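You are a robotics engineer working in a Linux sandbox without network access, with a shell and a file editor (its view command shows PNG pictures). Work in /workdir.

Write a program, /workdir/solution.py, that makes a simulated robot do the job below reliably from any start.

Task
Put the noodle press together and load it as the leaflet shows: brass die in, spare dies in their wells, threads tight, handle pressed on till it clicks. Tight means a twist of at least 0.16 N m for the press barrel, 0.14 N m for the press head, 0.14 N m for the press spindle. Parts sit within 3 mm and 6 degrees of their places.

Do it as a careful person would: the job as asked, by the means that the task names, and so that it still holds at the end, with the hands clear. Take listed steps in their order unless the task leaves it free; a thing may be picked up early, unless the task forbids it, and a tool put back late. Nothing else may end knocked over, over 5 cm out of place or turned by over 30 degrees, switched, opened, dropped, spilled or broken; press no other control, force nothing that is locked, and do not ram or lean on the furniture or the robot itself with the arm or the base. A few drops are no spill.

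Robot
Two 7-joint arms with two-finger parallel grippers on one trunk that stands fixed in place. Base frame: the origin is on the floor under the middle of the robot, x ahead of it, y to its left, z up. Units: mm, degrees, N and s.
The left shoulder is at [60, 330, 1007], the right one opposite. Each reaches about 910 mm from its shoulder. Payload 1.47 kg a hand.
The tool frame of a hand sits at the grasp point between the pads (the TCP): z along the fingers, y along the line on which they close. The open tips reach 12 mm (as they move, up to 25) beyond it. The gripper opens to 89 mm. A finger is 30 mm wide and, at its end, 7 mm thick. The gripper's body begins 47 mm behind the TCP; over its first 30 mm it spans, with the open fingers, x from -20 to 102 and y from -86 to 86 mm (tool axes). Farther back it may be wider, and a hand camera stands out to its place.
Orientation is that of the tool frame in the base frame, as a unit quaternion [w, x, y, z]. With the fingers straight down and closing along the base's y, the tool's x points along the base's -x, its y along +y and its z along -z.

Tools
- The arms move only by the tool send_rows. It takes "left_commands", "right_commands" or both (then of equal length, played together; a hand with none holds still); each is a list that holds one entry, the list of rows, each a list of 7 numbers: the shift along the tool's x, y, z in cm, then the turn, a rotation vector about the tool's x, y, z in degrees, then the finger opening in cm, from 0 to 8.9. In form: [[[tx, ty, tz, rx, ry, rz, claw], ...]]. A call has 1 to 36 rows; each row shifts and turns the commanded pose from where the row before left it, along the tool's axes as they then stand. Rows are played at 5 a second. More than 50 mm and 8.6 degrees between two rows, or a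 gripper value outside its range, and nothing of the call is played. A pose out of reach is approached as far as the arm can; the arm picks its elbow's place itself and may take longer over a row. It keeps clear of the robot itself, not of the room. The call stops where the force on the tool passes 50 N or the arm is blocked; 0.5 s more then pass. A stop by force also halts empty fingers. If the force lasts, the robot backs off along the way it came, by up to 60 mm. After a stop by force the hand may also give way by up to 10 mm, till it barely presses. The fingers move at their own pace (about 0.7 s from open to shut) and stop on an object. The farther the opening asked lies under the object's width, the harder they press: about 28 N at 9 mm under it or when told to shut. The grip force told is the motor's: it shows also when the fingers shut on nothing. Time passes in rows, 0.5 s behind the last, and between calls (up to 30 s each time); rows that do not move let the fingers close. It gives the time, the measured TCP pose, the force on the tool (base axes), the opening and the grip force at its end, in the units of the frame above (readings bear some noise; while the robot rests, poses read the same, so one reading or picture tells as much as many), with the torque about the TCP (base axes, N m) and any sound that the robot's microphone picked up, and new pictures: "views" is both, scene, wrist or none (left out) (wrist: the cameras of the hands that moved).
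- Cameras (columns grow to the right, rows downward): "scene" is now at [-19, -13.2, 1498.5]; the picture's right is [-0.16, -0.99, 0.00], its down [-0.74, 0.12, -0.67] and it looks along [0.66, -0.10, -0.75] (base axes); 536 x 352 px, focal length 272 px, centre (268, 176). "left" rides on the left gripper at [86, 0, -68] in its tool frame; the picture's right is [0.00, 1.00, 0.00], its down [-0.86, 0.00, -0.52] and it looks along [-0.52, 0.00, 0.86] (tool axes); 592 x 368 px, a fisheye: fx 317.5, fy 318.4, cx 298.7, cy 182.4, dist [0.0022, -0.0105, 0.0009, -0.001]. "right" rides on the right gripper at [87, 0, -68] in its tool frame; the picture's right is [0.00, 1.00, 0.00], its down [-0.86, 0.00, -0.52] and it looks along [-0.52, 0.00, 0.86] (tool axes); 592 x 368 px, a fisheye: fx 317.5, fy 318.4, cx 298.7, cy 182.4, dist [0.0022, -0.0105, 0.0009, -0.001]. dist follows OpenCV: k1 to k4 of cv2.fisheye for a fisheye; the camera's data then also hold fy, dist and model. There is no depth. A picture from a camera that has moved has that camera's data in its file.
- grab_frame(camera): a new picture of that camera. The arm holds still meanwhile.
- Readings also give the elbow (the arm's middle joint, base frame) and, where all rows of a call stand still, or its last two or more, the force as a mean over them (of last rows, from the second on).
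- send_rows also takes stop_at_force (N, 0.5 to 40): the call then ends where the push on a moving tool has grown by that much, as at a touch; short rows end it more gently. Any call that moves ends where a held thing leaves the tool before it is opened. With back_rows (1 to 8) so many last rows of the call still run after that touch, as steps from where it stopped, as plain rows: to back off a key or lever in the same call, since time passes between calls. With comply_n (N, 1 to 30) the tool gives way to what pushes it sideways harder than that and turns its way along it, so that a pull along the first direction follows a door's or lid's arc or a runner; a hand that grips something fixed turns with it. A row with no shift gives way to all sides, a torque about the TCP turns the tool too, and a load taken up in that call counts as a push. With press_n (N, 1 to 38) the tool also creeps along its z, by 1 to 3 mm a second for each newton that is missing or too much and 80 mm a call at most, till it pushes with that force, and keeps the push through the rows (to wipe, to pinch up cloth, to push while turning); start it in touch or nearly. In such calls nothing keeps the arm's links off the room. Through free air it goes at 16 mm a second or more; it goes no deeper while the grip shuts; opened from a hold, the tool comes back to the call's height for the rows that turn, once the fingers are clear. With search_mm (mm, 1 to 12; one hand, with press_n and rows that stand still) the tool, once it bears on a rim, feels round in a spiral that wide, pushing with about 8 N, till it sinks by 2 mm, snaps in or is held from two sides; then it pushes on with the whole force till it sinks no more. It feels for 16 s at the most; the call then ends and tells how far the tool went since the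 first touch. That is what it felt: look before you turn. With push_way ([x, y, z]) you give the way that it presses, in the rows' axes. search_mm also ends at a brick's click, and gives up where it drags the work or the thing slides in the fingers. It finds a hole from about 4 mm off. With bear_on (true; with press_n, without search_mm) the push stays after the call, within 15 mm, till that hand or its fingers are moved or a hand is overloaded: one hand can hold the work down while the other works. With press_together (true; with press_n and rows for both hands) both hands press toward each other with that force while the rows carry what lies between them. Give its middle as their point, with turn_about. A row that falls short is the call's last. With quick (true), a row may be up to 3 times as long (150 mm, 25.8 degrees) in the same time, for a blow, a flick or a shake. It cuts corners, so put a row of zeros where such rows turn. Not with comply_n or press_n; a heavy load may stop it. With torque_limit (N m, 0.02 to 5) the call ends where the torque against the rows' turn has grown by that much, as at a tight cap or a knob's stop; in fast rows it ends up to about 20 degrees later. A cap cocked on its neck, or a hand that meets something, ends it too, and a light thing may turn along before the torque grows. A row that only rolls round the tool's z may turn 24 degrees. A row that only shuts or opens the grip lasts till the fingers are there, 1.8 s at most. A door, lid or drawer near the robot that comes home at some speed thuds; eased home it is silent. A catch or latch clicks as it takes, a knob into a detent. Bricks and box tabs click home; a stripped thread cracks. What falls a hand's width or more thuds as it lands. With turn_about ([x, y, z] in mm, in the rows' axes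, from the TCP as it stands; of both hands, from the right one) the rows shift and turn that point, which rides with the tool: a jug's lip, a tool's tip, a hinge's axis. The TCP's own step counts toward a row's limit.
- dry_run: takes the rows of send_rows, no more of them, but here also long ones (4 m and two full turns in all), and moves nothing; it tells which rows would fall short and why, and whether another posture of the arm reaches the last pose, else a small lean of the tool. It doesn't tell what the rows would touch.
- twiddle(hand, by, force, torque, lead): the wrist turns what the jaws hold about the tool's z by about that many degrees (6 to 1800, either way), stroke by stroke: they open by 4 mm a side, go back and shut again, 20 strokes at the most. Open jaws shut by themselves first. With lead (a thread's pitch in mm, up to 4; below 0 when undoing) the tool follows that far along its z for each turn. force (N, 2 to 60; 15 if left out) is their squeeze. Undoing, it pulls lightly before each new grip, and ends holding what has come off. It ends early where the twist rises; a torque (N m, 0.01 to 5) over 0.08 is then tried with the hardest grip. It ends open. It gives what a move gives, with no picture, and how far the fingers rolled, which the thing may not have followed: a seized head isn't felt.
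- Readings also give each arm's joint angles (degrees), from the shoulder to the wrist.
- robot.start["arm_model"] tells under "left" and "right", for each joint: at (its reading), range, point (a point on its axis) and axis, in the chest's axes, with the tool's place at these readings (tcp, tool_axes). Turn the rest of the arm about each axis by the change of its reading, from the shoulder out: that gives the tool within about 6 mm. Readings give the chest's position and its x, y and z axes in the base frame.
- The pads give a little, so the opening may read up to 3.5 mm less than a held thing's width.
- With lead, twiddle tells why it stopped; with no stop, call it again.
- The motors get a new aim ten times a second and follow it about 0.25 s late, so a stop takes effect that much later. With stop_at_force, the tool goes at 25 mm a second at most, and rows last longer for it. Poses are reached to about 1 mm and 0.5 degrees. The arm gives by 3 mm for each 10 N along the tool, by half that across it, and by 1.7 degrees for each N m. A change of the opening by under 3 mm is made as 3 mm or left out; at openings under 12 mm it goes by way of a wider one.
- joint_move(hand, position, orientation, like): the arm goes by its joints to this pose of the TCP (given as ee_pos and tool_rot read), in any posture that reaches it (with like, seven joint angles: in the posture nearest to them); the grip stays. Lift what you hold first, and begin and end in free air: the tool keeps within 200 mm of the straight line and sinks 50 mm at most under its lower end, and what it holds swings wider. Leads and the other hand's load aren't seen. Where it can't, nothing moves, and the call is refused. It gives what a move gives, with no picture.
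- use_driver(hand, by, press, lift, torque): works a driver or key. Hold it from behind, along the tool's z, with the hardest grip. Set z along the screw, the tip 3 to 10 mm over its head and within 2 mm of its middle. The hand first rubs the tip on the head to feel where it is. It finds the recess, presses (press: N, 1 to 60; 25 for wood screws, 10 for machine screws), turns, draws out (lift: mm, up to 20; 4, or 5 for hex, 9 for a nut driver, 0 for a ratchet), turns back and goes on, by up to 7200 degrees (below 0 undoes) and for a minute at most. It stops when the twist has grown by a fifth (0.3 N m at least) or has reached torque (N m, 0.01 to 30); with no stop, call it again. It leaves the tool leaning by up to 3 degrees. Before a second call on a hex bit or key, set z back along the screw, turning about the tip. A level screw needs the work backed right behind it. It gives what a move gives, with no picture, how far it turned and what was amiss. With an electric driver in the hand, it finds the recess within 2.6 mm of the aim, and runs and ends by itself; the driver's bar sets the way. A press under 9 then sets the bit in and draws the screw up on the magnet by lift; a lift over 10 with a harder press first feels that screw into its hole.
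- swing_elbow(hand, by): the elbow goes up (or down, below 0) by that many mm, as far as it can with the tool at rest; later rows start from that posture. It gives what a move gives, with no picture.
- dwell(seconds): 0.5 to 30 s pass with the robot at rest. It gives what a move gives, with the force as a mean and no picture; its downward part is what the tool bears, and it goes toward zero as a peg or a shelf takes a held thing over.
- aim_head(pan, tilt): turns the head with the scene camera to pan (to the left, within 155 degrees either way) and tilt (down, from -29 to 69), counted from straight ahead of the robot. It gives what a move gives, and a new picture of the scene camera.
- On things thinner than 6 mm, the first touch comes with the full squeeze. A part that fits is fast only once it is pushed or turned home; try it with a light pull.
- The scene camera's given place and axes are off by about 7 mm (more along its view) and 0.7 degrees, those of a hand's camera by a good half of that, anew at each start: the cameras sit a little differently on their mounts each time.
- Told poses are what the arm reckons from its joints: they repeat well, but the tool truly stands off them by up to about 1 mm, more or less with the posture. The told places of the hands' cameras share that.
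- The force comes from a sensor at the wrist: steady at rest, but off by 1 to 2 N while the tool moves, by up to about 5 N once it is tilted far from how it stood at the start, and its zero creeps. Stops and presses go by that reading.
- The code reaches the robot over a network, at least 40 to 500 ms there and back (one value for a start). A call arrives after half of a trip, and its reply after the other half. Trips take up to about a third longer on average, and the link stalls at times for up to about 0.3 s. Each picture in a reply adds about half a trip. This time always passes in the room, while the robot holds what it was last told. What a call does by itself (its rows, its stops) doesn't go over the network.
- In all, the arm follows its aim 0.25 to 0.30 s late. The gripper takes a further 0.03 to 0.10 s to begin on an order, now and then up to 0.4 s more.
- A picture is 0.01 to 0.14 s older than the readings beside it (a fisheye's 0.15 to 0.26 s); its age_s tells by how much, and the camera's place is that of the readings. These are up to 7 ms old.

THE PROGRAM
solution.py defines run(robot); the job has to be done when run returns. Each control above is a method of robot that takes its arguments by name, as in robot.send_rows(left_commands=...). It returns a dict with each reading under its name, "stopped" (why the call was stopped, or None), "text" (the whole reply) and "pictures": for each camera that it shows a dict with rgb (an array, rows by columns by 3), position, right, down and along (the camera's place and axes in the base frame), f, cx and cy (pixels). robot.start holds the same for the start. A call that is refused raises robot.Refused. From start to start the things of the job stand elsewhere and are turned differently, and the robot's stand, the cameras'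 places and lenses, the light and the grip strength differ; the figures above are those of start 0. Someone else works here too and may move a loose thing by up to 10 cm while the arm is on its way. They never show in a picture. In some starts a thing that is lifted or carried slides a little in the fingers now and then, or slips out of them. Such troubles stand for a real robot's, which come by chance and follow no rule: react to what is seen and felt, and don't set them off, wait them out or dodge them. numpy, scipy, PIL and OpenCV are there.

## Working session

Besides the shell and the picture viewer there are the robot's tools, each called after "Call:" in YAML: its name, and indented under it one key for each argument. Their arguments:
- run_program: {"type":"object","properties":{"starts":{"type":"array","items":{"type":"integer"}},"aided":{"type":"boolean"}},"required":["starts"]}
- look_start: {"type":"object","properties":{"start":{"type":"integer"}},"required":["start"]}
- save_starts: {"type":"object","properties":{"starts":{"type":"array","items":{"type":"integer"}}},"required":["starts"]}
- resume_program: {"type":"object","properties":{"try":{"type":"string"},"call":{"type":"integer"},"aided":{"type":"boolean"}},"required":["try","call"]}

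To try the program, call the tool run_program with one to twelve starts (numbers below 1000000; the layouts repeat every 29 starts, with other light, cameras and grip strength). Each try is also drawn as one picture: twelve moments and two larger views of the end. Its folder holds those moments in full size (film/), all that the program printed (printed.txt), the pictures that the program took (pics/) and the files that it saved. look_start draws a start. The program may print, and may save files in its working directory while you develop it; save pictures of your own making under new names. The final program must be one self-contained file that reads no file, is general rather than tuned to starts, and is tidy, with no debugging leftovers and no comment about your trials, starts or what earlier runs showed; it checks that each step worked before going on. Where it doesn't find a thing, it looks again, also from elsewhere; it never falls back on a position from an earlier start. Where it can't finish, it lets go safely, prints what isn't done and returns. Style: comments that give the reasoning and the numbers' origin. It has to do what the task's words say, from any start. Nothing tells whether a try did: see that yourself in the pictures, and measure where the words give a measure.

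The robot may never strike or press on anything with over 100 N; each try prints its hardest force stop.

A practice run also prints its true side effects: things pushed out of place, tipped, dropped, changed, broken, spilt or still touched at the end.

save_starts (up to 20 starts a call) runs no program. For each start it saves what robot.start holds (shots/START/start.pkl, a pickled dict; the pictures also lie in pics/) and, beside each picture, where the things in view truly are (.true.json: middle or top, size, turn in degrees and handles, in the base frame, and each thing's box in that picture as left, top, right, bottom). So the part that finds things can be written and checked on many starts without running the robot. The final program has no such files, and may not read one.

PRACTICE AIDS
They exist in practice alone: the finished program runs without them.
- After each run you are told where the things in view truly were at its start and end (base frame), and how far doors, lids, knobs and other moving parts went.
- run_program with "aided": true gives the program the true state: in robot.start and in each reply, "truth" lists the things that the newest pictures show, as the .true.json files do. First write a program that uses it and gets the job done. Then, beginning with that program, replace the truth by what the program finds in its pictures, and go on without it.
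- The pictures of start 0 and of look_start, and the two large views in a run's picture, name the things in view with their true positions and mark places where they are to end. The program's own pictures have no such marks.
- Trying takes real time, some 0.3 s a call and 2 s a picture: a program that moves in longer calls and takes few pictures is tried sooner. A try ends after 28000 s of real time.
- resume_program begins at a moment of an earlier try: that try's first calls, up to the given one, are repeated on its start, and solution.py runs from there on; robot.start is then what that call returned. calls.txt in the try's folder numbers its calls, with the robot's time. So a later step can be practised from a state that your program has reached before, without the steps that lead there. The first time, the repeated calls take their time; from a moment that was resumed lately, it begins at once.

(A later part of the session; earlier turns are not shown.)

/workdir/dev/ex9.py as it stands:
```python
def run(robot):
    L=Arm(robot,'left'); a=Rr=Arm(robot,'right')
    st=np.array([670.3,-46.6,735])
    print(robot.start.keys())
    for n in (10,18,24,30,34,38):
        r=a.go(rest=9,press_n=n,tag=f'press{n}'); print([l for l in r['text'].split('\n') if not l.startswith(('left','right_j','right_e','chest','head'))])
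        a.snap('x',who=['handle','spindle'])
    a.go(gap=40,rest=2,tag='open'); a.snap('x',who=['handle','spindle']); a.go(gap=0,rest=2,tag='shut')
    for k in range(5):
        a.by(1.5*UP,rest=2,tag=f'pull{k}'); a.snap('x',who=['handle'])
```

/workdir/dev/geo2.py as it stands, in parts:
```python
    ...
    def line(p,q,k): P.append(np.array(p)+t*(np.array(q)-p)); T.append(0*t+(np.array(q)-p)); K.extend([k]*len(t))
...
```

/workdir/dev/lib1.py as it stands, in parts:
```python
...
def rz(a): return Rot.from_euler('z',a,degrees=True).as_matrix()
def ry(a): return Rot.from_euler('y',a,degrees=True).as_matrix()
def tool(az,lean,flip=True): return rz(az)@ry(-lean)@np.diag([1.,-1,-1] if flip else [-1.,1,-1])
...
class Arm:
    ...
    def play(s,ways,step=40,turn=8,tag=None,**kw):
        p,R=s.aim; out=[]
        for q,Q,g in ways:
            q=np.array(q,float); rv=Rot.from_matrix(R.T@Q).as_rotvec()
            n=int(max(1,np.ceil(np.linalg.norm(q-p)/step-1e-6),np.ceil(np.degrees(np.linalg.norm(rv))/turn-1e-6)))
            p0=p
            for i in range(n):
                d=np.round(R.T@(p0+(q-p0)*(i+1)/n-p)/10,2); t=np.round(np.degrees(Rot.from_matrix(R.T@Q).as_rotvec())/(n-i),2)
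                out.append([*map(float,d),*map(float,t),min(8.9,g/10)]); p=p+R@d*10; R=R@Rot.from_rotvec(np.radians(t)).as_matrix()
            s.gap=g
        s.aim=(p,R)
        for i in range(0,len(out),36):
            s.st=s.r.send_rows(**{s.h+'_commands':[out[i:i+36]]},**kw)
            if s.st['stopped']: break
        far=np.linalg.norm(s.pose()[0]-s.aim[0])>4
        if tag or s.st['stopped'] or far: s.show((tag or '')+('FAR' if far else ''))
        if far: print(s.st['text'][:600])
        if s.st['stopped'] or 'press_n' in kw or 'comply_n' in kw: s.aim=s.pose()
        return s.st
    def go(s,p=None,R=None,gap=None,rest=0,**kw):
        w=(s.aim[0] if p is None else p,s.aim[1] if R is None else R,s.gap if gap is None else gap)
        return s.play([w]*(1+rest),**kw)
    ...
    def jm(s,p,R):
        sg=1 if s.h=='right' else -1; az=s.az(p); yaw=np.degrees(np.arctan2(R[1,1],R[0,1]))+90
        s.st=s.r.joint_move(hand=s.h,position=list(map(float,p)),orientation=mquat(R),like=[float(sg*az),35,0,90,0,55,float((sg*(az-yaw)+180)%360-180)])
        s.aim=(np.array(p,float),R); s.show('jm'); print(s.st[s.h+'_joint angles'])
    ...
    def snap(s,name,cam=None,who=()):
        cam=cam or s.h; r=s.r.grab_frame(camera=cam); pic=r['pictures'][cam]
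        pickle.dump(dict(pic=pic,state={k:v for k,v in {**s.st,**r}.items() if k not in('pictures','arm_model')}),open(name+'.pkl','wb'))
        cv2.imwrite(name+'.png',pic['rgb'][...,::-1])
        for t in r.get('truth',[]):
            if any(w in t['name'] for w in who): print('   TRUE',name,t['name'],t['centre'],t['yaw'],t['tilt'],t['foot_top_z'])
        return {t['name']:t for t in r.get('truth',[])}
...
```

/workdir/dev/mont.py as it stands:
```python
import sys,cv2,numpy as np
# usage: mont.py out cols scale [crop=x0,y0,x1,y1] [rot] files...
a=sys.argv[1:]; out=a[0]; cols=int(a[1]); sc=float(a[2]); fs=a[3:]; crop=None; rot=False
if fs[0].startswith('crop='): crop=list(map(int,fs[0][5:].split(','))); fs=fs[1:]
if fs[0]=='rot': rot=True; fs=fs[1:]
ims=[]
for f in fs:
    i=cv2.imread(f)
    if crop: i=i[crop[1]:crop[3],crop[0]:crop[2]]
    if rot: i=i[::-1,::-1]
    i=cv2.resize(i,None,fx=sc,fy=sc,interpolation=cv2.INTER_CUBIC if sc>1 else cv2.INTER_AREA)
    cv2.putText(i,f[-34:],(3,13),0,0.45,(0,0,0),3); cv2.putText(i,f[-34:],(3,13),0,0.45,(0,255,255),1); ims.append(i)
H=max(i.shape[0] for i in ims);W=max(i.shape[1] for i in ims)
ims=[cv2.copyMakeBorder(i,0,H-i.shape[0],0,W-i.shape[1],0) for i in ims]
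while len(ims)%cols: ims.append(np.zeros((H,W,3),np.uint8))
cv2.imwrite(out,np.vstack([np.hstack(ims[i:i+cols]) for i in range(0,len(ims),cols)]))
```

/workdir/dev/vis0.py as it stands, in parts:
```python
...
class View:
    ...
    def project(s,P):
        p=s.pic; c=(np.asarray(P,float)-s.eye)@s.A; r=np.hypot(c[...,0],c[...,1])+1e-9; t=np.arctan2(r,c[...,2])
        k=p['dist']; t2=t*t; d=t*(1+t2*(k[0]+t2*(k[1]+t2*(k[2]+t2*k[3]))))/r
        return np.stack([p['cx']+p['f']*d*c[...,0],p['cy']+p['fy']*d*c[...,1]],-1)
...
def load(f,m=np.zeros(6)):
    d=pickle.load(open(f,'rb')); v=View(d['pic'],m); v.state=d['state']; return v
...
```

```bash
cd /workdir; sed -i "s/    print(robot.start.keys())/    a.gap=0/" dev/ex9.py; sed -i "s/        if far: print(s.st\['text'\]\[:600\])//" dev/lib1.py; cat dev/lib1.py dev/ex9.py > solution.py
```

```text
(no output)
```

Call:
resume_program:
  try: "012_start24"
  call: 353
  aided: true

```text
start 24: the program ran to its end; ended at 604 s after 25 calls; force stops 0; side effects: noodle head is still touched; noodle spindle is still touched; noodle handle is still touched; picture: runs/014_start24/film.png
truly, at the start (base frame, mm): noodle press stand middle [670.0, -47.0, 765.0], turned -91.0 degrees; brass die middle [552.0, 72.0, 744.0], turned -122.0 degrees; dough roll middle [630.0, -209.0, 757.0], turned -82.0 degrees; press piston middle [608.0, -402.0, 747.0], turned -64.0 degrees; silver die middle [581.0, -291.0, 744.0], turned -94.0 degrees; black die middle [591.0, 163.0, 744.0], turned -88.0 degrees; press barrel middle [863.0, 252.0, 780.0], turned -111.0 degrees; press head middle [800.0, 113.0, 751.0], turned -85.0 degrees; press spindle middle [765.0, -365.0, 773.0], turned -90.0 degrees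; press handle middle [753.0, -237.0, 745.0], turned -79.0 degrees
truly, at the end (base frame, mm): noodle press stand middle [670.0, -47.0, 765.0], turned -91.0 degrees; silver die middle [581.0, -291.0, 744.0], turned -94.0 degrees; black die middle [591.0, 163.0, 744.0], turned -88.0 degrees; press barrel middle [670.0, -47.0, 832.0], turned -93.0 degrees; press head middle [670.0, -47.0, 884.0], turned -72.0 degrees; press handle middle [670.0, -47.0, 946.0], turned -50.0 degrees; leaflet middle [1038.0, -68.0, 868.0], turned -77.0 degrees
t_finger_gap: 26.4', 'right_finger_force: 26.7', "right joints allow a turn about the tool's z of: [110.0, -260.0]"]
   TRUE x press handle [670.0, -47.0, 946.0] -50.0 0 [936.0, 956.0]
press34    t590 p[671.5 -47.6 924.8] d[ 0.   0.  -0.1] dr[0. 0. 0.] F[-10.1, -7.2, 33.3] T[-0.15, 0.5, 0.03] g26.4/26.3 
['t: 590.5', 'right_tool_rot: [-0.004, 0.906, -0.423, 0.004]', 'right_contact_force: [-10.1, -7.2, 33.3]', 'right_mean force: [-9.2, -6.61, 30.26]', 'right_torque: [-0.15, 0.5, 0.03]', 'right_finger_gap: 26.4', 'right_finger_force: 26.3', "right joints allow a turn about the tool's z of: [110.0, -270.0]"]
   TRUE x press handle [670.0, -47.0, 946.0] -50.0 0 [936.0, 956.0]
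press38    t593 p[671.5 -47.6 924.7] d[ 0.   0.  -0.1] dr[0. 0. 0.] F[-11.5, -7.4, 38.3] T[-0.3, 0.68, 0.04] g26.4/25.6 
['t: 593.2', 'right_tool_rot: [-0.004, 0.906, -0.423, 0.004]', 'right_contact_force: [-11.5, -7.4, 38.3]', 'right_mean force: [-11.41, -7.64, 36.63]', 'right_torque: [-0.3, 0.68, 0.04]', 'right_finger_gap: 26.4', 'right_finger_force: 25.6', "right joints allow a turn about the tool's z of: [110.0, -270.0]"]
   TRUE x press handle [670.0, -47.0, 946.0] -50.0 0 [936.0, 956.0]
open       t596 p[671.4 -47.7 925. ] d[-0.1 -0.1  0.3] dr[0.05 0.1  0.  ] F[-0.7, -0.4, -1.5] T[0.05, -0.1, 0.01] g40.0/0.0 
   TRUE x press handle [670.0, -47.0, 947.0] -50.0 0 [937.0, 957.0]
shut       t597 p[671.4 -48.1 926.3] d[-0.1 -0.5  1.6] dr[0. 0. 0.] F[-1.1, -1.1, 3.8] T[0.04, 0.02, 0.02] g26.8/26.1 
pull0      t598 p[671.9 -48.  924.7] d[ 0.42 -0.39 -1.5 ] dr[-0.05 -0.1  -0.  ] F[-11.6, -8.4, 35.8] T[-0.09, 0.56, 0.05] g27.2/25.6 
   TRUE x press handle [670.0, -47.0, 946.0] -50.0 0 [936.0, 956.0]
pull1      t600 p[671.9 -48.  924.7] d[ 0.43 -0.39 -3.  ] dr[-0.05 -0.1  -0.  ] F[-11.3, -7.8, 35.1] T[-0.14, 0.53, 0.06] g27.2/25.5 
   TRUE x press handle [670.0, -47.0, 946.0] -50.0 0 [936.0, 956.0]
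pull2FAR   t601 p[671.9 -48.  924.7] d[ 0.45 -0.38 -4.5 ] dr[-0.05 -0.1  -0.  ] F[-10.2, -7.3, 32.7] T[-0.14, 0.49, 0.06] g27.2/25.5 
   TRUE x press handle [670.0, -47.0, 946.0] -50.0 0 [936.0, 956.0]
pull3FAR   t602 p[671.9 -48.  924.7] d[ 0.46 -0.38 -6.  ] dr[-0.05 -0.1  -0.  ] F[-10.0, -7.6, 31.3] T[-0.04, 0.41, 0.06] g27.2/26.3 
   TRUE x press handle [670.0, -47.0, 946.0] -50.0 0 [936.0, 956.0]
pull4FAR   t604 p[671.9 -48.  924.7] d[ 0.48 -0.37 -7.5 ] dr[-0.05 -0.1  -0.  ] F[-8.8, -6.7, 28.8] T[-0.08, 0.39, 0.06] g27.2/25.9 
   TRUE x press handle [670.0, -47.0, 946.0] -50.0 0 [936.0, 956.0]
```

```bash
cd /workdir; cut -c1-500 runs/014_start24/printed.txt | grep -v '^left_\|^right_\|^t: '
```

```text
press10    t580 p[670.4 -46.3 966.9] d[-0.1  0.  -0.1] dr[ 0.06 -0.15  0.  ] F[-2.2, -1.5, 8.7] T[-0.03, 0.03, 0.02] g26.0/27.9 
['t: 579.8', 'right_tool_rot: [-0.002, 0.906, -0.423, 0.003]', 'right_contact_force: [-2.2, -1.5, 8.7]', 'right_mean force: [-2.19, -1.48, 8.07]', 'right_torque: [-0.03, 0.03, 0.02]', 'right_finger_gap: 26.0', 'right_finger_force: 27.9', "right joints allow a turn about the tool's z of: [110.0, -260.0]"]
   TRUE x press handle [671.0, -47.0, 948.0] -50.0 0 [937.0, 958.0]
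press18    t582 p[670.5 -46.3 966.7] d[ 0.1  0.  -0.2] dr[ 0.16 -0.2   0.  ] F[-5.7, -3.2, 16.8] T[-0.01, 0.09, 0.0] g26.0/28.1 
['t: 582.5', 'right_tool_rot: [-0.004, 0.906, -0.423, 0.004]', 'right_contact_force: [-5.7, -3.2, 16.8]', 'right_mean force: [-5.02, -2.84, 15.83]', 'right_torque: [-0.01, 0.09, 0.0]', 'right_finger_gap: 26.0', 'right_finger_force: 28.1', "right joints allow a turn about the tool's z of: [110.0, -260.0]"]
   TRUE x press handle [671.0, -47.0, 947.0] -50.0 0 [937.0, 957.0]
press24FAR t585 p[670.5 -46.8 955.7] d[  0.   -0.5 -11. ] dr[ 0.1  -0.05  0.  ] F[-7.2, -3.9, 20.2] T[-0.07, 0.2, 0.01] g25.6/27.8 {'heard': 'snap'}
['t: 585.1', 'right_tool_rot: [-0.005, 0.906, -0.423, 0.004]', 'right_contact_force: [-7.2, -3.9, 20.2]', 'right_mean force: [-6.97, -3.77, 19.43]', 'right_torque: [-0.07, 0.2, 0.01]', 'right_finger_gap: 25.6', 'right_finger_force: 27.8', "right joints allow a turn about the tool's z of: [110.0, -260.0]", 'heard: snap']
   TRUE x press handle [670.0, -47.0, 947.0] -50.0 0 [937.0, 957.0]
press30FAR t588 p[671.5 -47.6 924.9] d[  1.   -0.8 -30.8] dr[-0.1   0.05 -0.  ] F[-3.3, -4.0, 14.2] T[0.05, 0.05, 0.04] g26.4/26.7 
['t: 587.8', 'right_tool_rot: [-0.004, 0.906, -0.423, 0.004]', 'right_contact_force: [-3.3, -4.0, 14.2]', 'right_mean force: [-6.82, -4.86, 18.6]', 'right_torque: [0.05, 0.05, 0.04]', 'right_finger_gap: 26.4', 'right_finger_force: 26.7', "right joints allow a turn about the tool's z of: [110.0, -260.0]"]
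   TRUE x press handle [670.0, -47.0, 946.0] -50.0 0 [936.0, 956.0]
press34    t590 p[671.5 -47.6 924.8] d[ 0.   0.  -0.1] dr[0. 0. 0.] F[-10.1, -7.2, 33.3] T[-0.15, 0.5, 0.03] g26.4/26.3 
['t: 590.5', 'right_tool_rot: [-0.004, 0.906, -0.423, 0.004]', 'right_contact_force: [-10.1, -7.2, 33.3]', 'right_mean force: [-9.2, -6.61, 30.26]', 'right_torque: [-0.15, 0.5, 0.03]', 'right_finger_gap: 26.4', 'right_finger_force: 26.3', "right joints allow a turn about the tool's z of: [110.0, -270.0]"]
   TRUE x press handle [670.0, -47.0, 946.0] -50.0 0 [936.0, 956.0]
press38    t593 p[671.5 -47.6 924.7] d[ 0.   0.  -0.1] dr[0. 0. 0.] F[-11.5, -7.4, 38.3] T[-0.3, 0.68, 0.04] g26.4/25.6 
['t: 593.2', 'right_tool_rot: [-0.004, 0.906, -0.423, 0.004]', 'right_contact_force: [-11.5, -7.4, 38.3]', 'right_mean force: [-11.41, -7.64, 36.63]', 'right_torque: [-0.3, 0.68, 0.04]', 'right_finger_gap: 26.4', 'right_finger_force: 25.6', "right joints allow a turn about the tool's z of: [110.0, -270.0]"]
   TRUE x press handle [670.0, -47.0, 946.0] -50.0 0 [936.0, 956.0]
open       t596 p[671.4 -47.7 925. ] d[-0.1 -0.1  0.3] dr[0.05 0.1  0.  ] F[-0.7, -0.4, -1.5] T[0.05, -0.1, 0.01] g40.0/0.0 
   TRUE x press handle [670.0, -47.0, 947.0] -50.0 0 [937.0, 957.0]
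shut       t597 p[671.4 -48.1 926.3] d[-0.1 -0.5  1.6] dr[0. 0. 0.] F[-1.1, -1.1, 3.8] T[0.04, 0.02, 0.02] g26.8/26.1 
pull0      t598 p[671.9 -48.  924.7] d[ 0.42 -0.39 -1.5 ] dr[-0.05 -0.1  -0.  ] F[-11.6, -8.4, 35.8] T[-0.09, 0.56, 0.05] g27.2/25.6 
   TRUE x press handle [670.0, -47.0, 946.0] -50.0 0 [936.0, 956.0]
pull1      t600 p[671.9 -48.  924.7] d[ 0.43 -0.39 -3.  ] dr[-0.05 -0.1  -0.  ] F[-11.3, -7.8, 35.1] T[-0.14, 0.53, 0.06] g27.2/25.5 
   TRUE x press handle [670.0, -47.0, 946.0] -50.0 0 [936.0, 956.0]
pull2FAR   t601 p[671.9 -48.  924.7] d[ 0.45 -0.38 -4.5 ] dr[-0.05 -0.1  -0.  ] F[-10.2, -7.3, 32.7] T[-0.14, 0.49, 0.06] g27.2/25.5 
   TRUE x press handle [670.0, -47.0, 946.0] -50.0 0 [936.0, 956.0]
pull3FAR   t602 p[671.9 -48.  924.7] d[ 0.46 -0.38 -6.  ] dr[-0.05 -0.1  -0.  ] F[-10.0, -7.6, 31.3] T[-0.04, 0.41, 0.06] g27.2/26.3 
   TRUE x press handle [670.0, -47.0, 946.0] -50.0 0 [936.0, 956.0]
pull4FAR   t604 p[671.9 -48.  924.7] d[ 0.48 -0.37 -7.5 ] dr[-0.05 -0.1  -0.  ] F[-8.8, -6.7, 28.8] T[-0.08, 0.39, 0.06] g27.2/25.9 
   TRUE x press handle [670.0, -47.0, 946.0] -50.0 0 [936.0, 956.0]
```

```bash
cd /workdir; ls shots/0 shots/0/pics; python3 - <<'E'
import json,glob,pickle,numpy as np
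for f in glob.glob('shots/0/pics/*scene.true.json'):
    d=json.load(open(f)); 
    for t in (d if isinstance(d,list) else d.get('things',d)): print(t)
s=pickle.load(open('shots/0/start.pkl','rb'))
print(s['arm_model']['right'])
print({k:(v if k!='rgb' else v.shape) for k,v in s['pictures']['left'].items()})
E
```

```text
shots/0:
pics
start.pkl

shots/0/pics:
000_left.json
000_left.png
000_left.true.json
000_right.json
000_right.png
000_right.true.json
000_scene.json
000_scene.png
000_scene.true.json
{'name': 'noodle press stand', 'centre': [725.0, -60.0, 765.0], 'size': [204.0, 124.0, 60.0], 'yaw': -88.0, 'tilt': 0, 'foot_top_z': [735.0, 795.0], 'box': [220, 147, 277, 179]}
{'name': 'brass die', 'centre': [622.0, 111.0, 744.0], 'size': [46.0, 46.0, 18.0], 'yaw': -110.0, 'tilt': 0, 'foot_top_z': [735.0, 753.0], 'box': [197, 182, 211, 195]}
{'name': 'dough roll', 'centre': [583.0, -119.0, 757.0], 'size': [43.0, 43.0, 44.0], 'yaw': -107.0, 'tilt': 0, 'foot_top_z': [735.0, 779.0], 'box': [263, 177, 276, 194]}
{'name': 'press piston', 'centre': [604.0, -409.0, 747.0], 'size': [46.0, 46.0, 24.0], 'yaw': -78.0, 'tilt': 0, 'foot_top_z': [735.0, 759.0], 'box': [339, 166, 352, 179]}
{'name': 'silver die', 'centre': [548.0, -282.0, 744.0], 'size': [46.0, 46.0, 18.0], 'yaw': -118.0, 'tilt': 0, 'foot_top_z': [735.0, 753.0], 'box': [310, 183, 324, 196]}
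{'name': 'black die', 'centre': [706.0, 161.0, 744.0], 'size': [46.0, 46.0, 18.0], 'yaw': -52.0, 'tilt': 0, 'foot_top_z': [735.0, 753.0], 'box': [183, 167, 196, 179]}
{'name': 'press barrel', 'centre': [748.0, 262.0, 780.0], 'size': [64.0, 64.0, 90.0], 'yaw': -84.0, 'tilt': 0, 'foot_top_z': [735.0, 825.0], 'box': [149, 148, 172, 176]}
{'name': 'press head', 'centre': [834.0, 158.0, 751.0], 'size': [62.0, 62.0, 32.0], 'yaw': -66.0, 'tilt': 0, 'foot_top_z': [735.0, 767.0], 'box': [183, 143, 199, 157]}
{'name': 'press spindle', 'centre': [765.0, -365.0, 773.0], 'size': [22.0, 22.0, 76.0], 'yaw': -90.0, 'tilt': 0, 'foot_top_z': [735.0, 811.0], 'box': [320, 133, 326, 146]}
{'name': 'press handle', 'centre': [696.0, -242.0, 745.0], 'size': [112.0, 26.0, 20.0], 'yaw': -103.0, 'tilt': 0, 'foot_top_z': [735.0, 755.0], 'box': [281, 157, 310, 166]}
{'at': [64.23, -38.5, -46.38, 128.63, -27.07, 81.06, -150.69], 'range': [[-175.0, 175.0], [-116.0, 118.0], [-175.0, 175.0], [-3.0, 181.0], [-175.0, 175.0], [-95.0, 178.0], [-175.0, 175.0]], 'point': [[60.0, -330.0, 0.0], [60.0, -330.0, 0.0], [-19.3, -494.3, 229.3], [27.2, -485.3, 251.8], [348.9, -345.2, 267.6], [348.9, -345.2, 267.6], [415.3, -307.8, 170.8]], 'axis': [[0.0, 0.0, 1.0], [-0.9005, 0.4348, 0.0], [-0.2707, -0.5606, 0.7826], [-0.3749, 0.8101, 0.4507], [0.8617, 0.4839, -0.1531], [-0.4895, 0.872, 0.001], [0.0016, 0.002, -1.0]], 'slides': [False, False, False, False, False, False, False], 'tcp': [415.5, -307.5, 21.0], 'tool_axes': [[-1.0, 0.0001, -0.0016], [0.0001, 1.0, 0.002], [0.0016, 0.002, -1.0]]}
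{'position': array([ 305.6,  554.6, 1152.9]), 'right': array([ 1.4e-03,  1.0e+00, -1.0e-04]), 'down': array([ 0.8558, -0.0012,  0.5173]), 'along': array([ 5.173e-01, -8.000e-04, -8.558e-01]), 'f': 317.5, 'cx': 298.7, 'cy': 182.4, 'fy': 318.4, 'dist': array([ 0.0022, -0.0105,  0.0009, -0.001 ]), 'model': 'fisheye', 'age_s': 0.218, 'rgb': (368, 592, 3)}
```

```bash
cd /workdir/runs; ls 007_start24/*.png 008_start24/*.png 009_start24/*.png 010_start24/*.png | tr '\n' ' '; python3 ../dev/mont.py /tmp/m.png 3 0.8 007_start24/{brass_pre,brass_over,brass_done,barrel_pre,barrel_over,barrel_done}.png 010_start24/{piston_over,head_over,spindle_pre,spindle_over,spindle_done,head_done}.png
```

```text
007_start24/barrel_done.png 007_start24/barrel_held.png 007_start24/barrel_in.png 007_start24/barrel_over.png 007_start24/barrel_pre.png 007_start24/barrel_t0.png 007_start24/barrel_t1.png 007_start24/barrel_t2.png 007_start24/barrel_t3.png 007_start24/barrel_t4.png 007_start24/barrel_t5.png 007_start24/barrel_t6.png 007_start24/barrel_t7.png 007_start24/barrel_t8.png 007_start24/brass_done.png 007_start24/brass_held.png 007_start24/brass_in.png 007_start24/brass_over.png 007_start24/brass_pre.png 007_start24/film.png 007_start24/s0.png 008_start24/film.png 008_start24/x.png 009_start24/dough_done.png 009_start24/dough_held.png 009_start24/dough_in.png 009_start24/dough_over.png 009_start24/film.png 009_start24/head_done.png 009_start24/head_held.png 009_start24/head_in.png 009_start24/head_over.png 009_start24/head_pre.png 009_start24/head_t0.png 009_start24/head_t1.png 009_start24/head_t2.png 009_start24/head_t3.png 009_start24/head_t4.png 009_start24/head_t5.png 009_start24/head_t6.png 009_start24/head_t7.png 009_start24/head_t8.png 009_start24/head_t9.png 009_start24/piston_done.png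 009_start24/piston_held.png 009_start24/piston_in.png 009_start24/piston_over.png 009_start24/piston_pre.png 009_start24/x.png 010_start24/dough_done.png 010_start24/dough_held.png 010_start24/dough_in.png 010_start24/dough_over.png 010_start24/dough_pre.png 010_start24/film.png 010_start24/head_done.png 010_start24/head_held.png 010_start24/head_in.png 010_start24/head_over.png 010_start24/head_pre.png 010_start24/piston_done.png 010_start24/piston_held.png 010_start24/piston_in.png 010_start24/piston_over.png 010_start24/piston_pre.png 010_start24/spindle_done.png 010_start24/spindle_held.png 010_start24/spindle_in.png 010_start24/spindle_over.png 010_start24/spindle_pre.png 010_start24/x.png 
```

View /tmp/m.png

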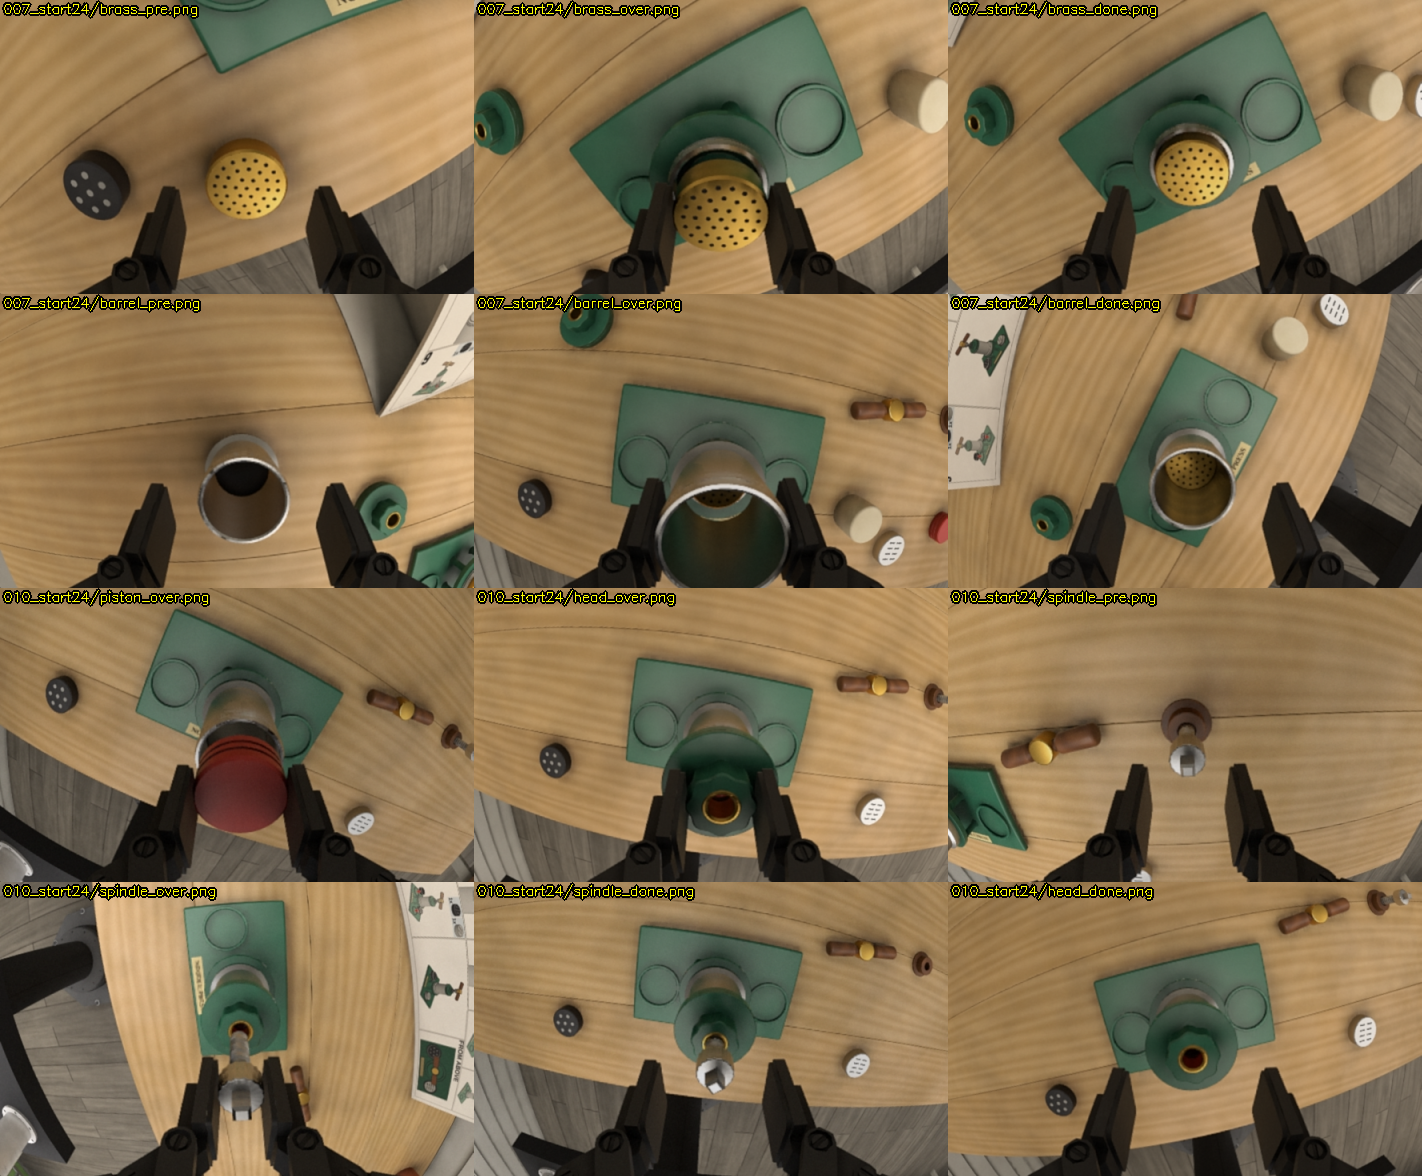

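```bash
cd /workdir; python3 - <<'E'
import json,glob,pickle,numpy as np
for i in range(29):
    T={}
    for f in glob.glob(f'shots/{i}/pics/*.true.json'):
        for t in json.load(open(f)): T[t['name']]=t
    print(i,len(T),[(k,t['centre'],t['size'],t['yaw'],t['tilt'],t['foot_top_z']) for k,t in T.items() if 'leaf' in k])
d=pickle.load(open('runs/012_start24/handle_done.pkl','rb'))
print([t for t in d['state']['truth'] if 'leaf' in t['name']])
E
```

```text
Traceback (most recent call last):
  File "<stdin>", line 5, in <module>
TypeError: string indices must be integers, not 'str'
```

```bash
cd /workdir; python3 - <<'E'
import json,glob,pickle,numpy as np
ALL={}
for i in range(29):
    T={}
    for f in glob.glob(f'shots/{i}/pics/*.true.json'):
        d=json.load(open(f))
        for t in d['things']: T[t['name']]=t
    ALL[i]=T
    print(i,len(T),[(t['centre'],t['size'],t['yaw'],t['tilt'],t['foot_top_z']) for k,t in T.items() if 'leaf' in k])
pickle.dump(ALL,open('dev/layouts.pkl','wb'))
print({k:v for k,v in d.items() if k!='things'})
d=pickle.load(open('runs/012_start24/handle_done.pkl','rb'))
print([t for t in d['state']['truth'] if 'leaf' in t['name']])
E
```

```text
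0 10 []
1 10 []
2 10 []
3 10 []
4 10 []
5 10 []
6 10 []
7 10 []
8 10 []
9 10 []
10 10 []
11 10 []
12 10 []
13 10 []
14 10 []
15 10 []
16 10 []
17 10 []
18 10 []
19 10 []
20 10 []
21 10 []
22 10 []
23 10 []
24 10 []
25 10 []
26 10 []
27 10 []
28 10 []
{'time_s': 0.0}
[{'name': 'leaflet', 'centre': [1038.0, -68.0, 868.0], 'size': [420.0, 193.0, 265.0], 'yaw': -77.0, 'tilt': 0, 'foot_top_z': [735.0, 1000.0]}]
```

```bash
cd /workdir; cat > dev/ex10.py <<'E'
def run(robot):
    L=Arm(robot,'left'); a=Rr=Arm(robot,'right')
    a.jm([520,-150,930],tool(0,0)); L.jm([480,330,900],tool(-60,10))
    # left camera looking level toward -y
    R=rz(-90)@ry(-115)@np.diag([1.,-1,-1])
    L.go([540,130,960],R,rest=2,tag='look'); a.go(gap=60,rest=2); L.snap('side60')
    a.go(R=tool(90,0),rest=2,tag='r'); L.snap('front60'); a.go(gap=0,rest=3); L.snap('front0'); a.go(gap=89,rest=3); L.snap('front89')
    a.go(R=tool(-90,0),gap=60,rest=2,tag='r'); L.snap('back60')
E
cat dev/lib1.py dev/ex10.py > solution.py
```

```text
(no output)
```

Call:
run_program:
  starts: [24]
  aided: true

```text
start 24: the program ran to its end; ended at 25 s after 13 calls; force stops 0; side effects: none; picture: runs/015_start24/film.png
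truly, at the start (base frame, mm): noodle press stand middle [670.0, -47.0, 765.0], turned -91.0 degrees; brass die middle [552.0, 72.0, 744.0], turned -122.0 degrees; dough roll middle [630.0, -209.0, 757.0], turned -82.0 degrees; press piston middle [608.0, -402.0, 747.0], turned -64.0 degrees; silver die middle [581.0, -291.0, 744.0], turned -94.0 degrees; black die middle [591.0, 163.0, 744.0], turned -88.0 degrees; press barrel middle [863.0, 252.0, 780.0], turned -111.0 degrees; press head middle [800.0, 113.0, 751.0], turned -85.0 degrees; press spindle middle [765.0, -365.0, 773.0], turned -90.0 degrees; press handle middle [753.0, -237.0, 745.0], turned -79.0 degrees
truly, at the end (base frame, mm): noodle press stand middle [670.0, -47.0, 765.0], turned -91.0 degrees; brass die middle [552.0, 72.0, 744.0], turned -122.0 degrees; dough roll middle [630.0, -209.0, 757.0], turned -82.0 degrees; press piston middle [608.0, -402.0, 747.0], turned -64.0 degrees; silver die middle [581.0, -291.0, 744.0], turned -94.0 degrees; black die middle [591.0, 163.0, 744.0], turned -88.0 degrees; press barrel middle [863.0, 252.0, 780.0], turned -111.0 degrees; press head middle [800.0, 113.0, 751.0], turned -85.0 degrees; press spindle middle [765.0, -365.0, 773.0], turned -90.0 degrees; press handle middle [753.0, -237.0, 745.0], turned -79.0 degrees
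jm         t4 p[ 519.6 -150.3  929.6] d[-0.4 -0.3 -0.4] dr[-0.34 -0.11  0.23] F[0.1, -0.1, 0.0] T[0.03, 0.0, 0.0] g88.8/0.0 
[-1.8, 7.3, 24.2, 115.3, -3.8, 58.1, 24.1]
jm         t7 p[479.9 330.  900.2] d[-0.1  0.   0.2] dr[-0.08 -0.02  0.12] F[0.8, 0.3, -0.1] T[-0.04, 0.11, -0.01] g88.8/0.0 
[-7.9, -7.3, 4.1, 138.1, 13.5, 45.5, -72.7]
look       t10 p[540.5 129.9 959.8] d[ 0.48 -0.09 -0.25] dr[ 0.22 -0.18 -0.02] F[0.0, 0.1, -0.3] T[-0.03, 0.0, -0.02] g88.8/0.1 
r          t16 p[ 519.8 -150.5  930.1] d[-0.2 -0.5  0.1] dr[-0.16 -0.16  0.  ] F[0.3, 0.3, 0.1] T[-0.05, 0.04, 0.01] g60.0/0.0 
r          t25 p[ 520.1 -150.2  929.8] d[ 0.1 -0.2 -0.2] dr[ 0.   -0.16  0.08] F[-0.1, -0.1, 0.0] T[0.02, -0.02, 0.01] g60.0/0.0
```

```bash
cd /workdir/runs/015_start24; cat printed.txt | cut -c1-200; python3 ../../dev/mont.py /tmp/m.png 2 1.2 side60.png front60.png front0.png back60.png
```

```text
jm         t4 p[ 519.6 -150.3  929.6] d[-0.4 -0.3 -0.4] dr[-0.34 -0.11  0.23] F[0.1, -0.1, 0.0] T[0.03, 0.0, 0.0] g88.8/0.0 
[-1.8, 7.3, 24.2, 115.3, -3.8, 58.1, 24.1]
jm         t7 p[479.9 330.  900.2] d[-0.1  0.   0.2] dr[-0.08 -0.02  0.12] F[0.8, 0.3, -0.1] T[-0.04, 0.11, -0.01] g88.8/0.0 
[-7.9, -7.3, 4.1, 138.1, 13.5, 45.5, -72.7]
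look       t10 p[540.5 129.9 959.8] d[ 0.48 -0.09 -0.25] dr[ 0.22 -0.18 -0.02] F[0.0, 0.1, -0.3] T[-0.03, 0.0, -0.02] g88.8/0.1 
r          t16 p[ 519.8 -150.5  930.1] d[-0.2 -0.5  0.1] dr[-0.16 -0.16  0.  ] F[0.3, 0.3, 0.1] T[-0.05, 0.04, 0.01] g60.0/0.0 
r          t25 p[ 520.1 -150.2  929.8] d[ 0.1 -0.2 -0.2] dr[ 0.   -0.16  0.08] F[-0.1, -0.1, 0.0] T[0.02, -0.02, 0.01] g60.0/0.0 
```

View /tmp/m.png

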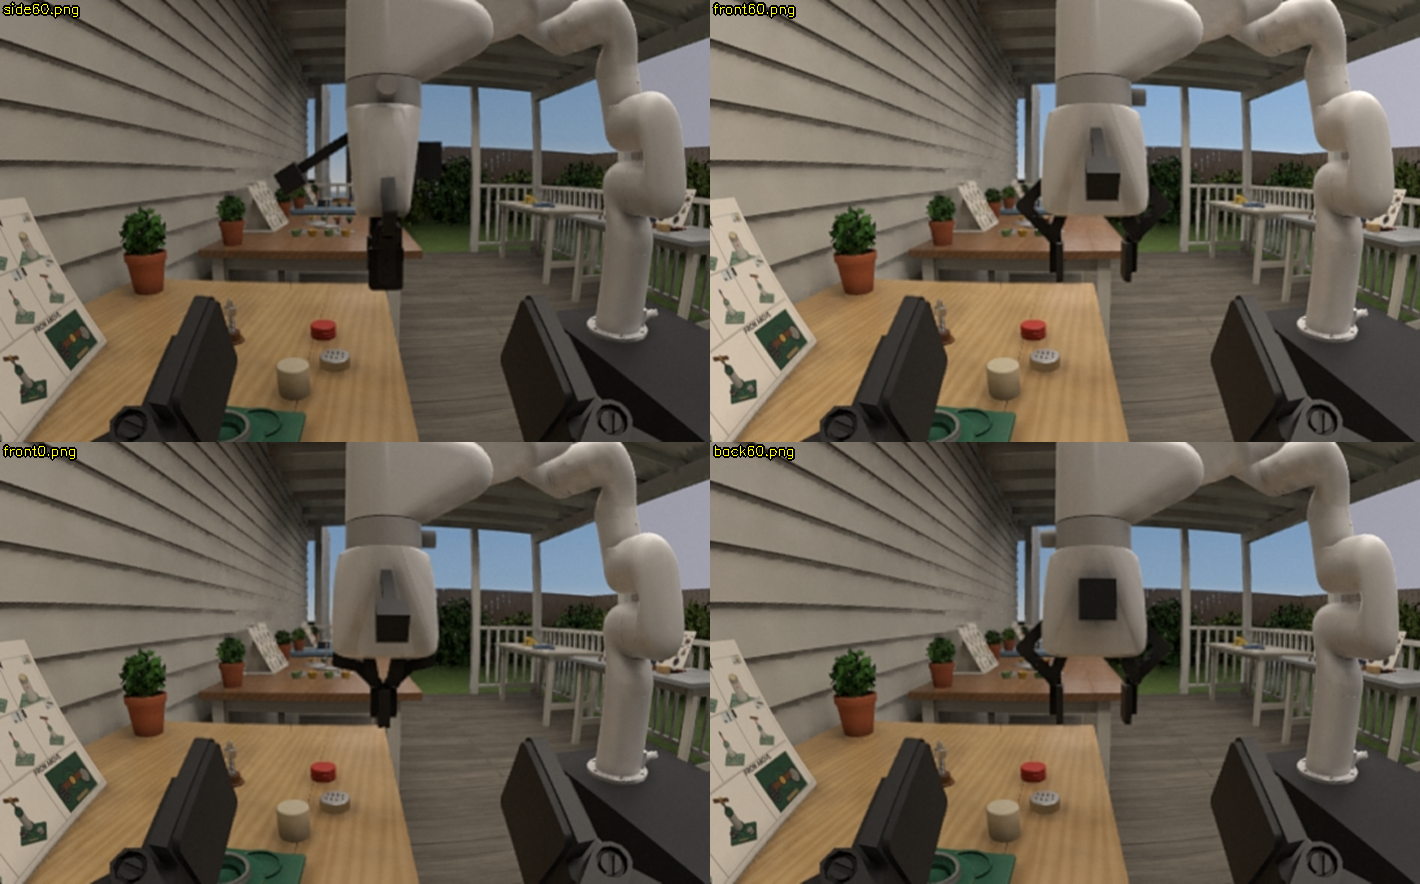

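```bash
cd /workdir/dev; python3 - <<'E'
from vis0 import *
from scipy.spatial.transform import Rotation as Rot
ims=[]
for n,ax in (('side60',0),('front60',1),('front0',1),('front89',1)):
    v=load(f'../runs/015_start24/{n}.pkl'); p=np.array([520,-150,930.]); sc=2.2
    x=np.arange(-130,130,1/sc); z=np.arange(300,-40,-1/sc)
    P=p+x[None,:,None]*np.array([1.,0,0])+z[:,None,None]*np.array([0,0,1.])
    uv=v.project(P).astype(np.float32); im=cv2.remap(v.pic['rgb'],uv[...,0],uv[...,1],cv2.INTER_CUBIC)[...,::-1].copy()
    for a in range(-120,121,20): cv2.line(im,(int((a+130)*sc),0),(int((a+130)*sc),im.shape[0]),(0,255,255) if a==0 else (120,120,0),1); cv2.putText(im,str(a),(int((a+130)*sc)-10,10),0,.3,(0,0,255),1)
    for a in range(-40,300,20): cv2.line(im,(0,int((300-a)*sc)),(im.shape[1],int((300-a)*sc)),(0,255,255) if a==0 else (120,120,0),1); cv2.putText(im,str(a),(0,int((300-a)*sc)),0,.35,(0,0,255),1)
    ims.append(im)
cv2.imwrite('/tmp/m.png',np.hstack(ims[:3]))
E
```

```text
(no output)
```

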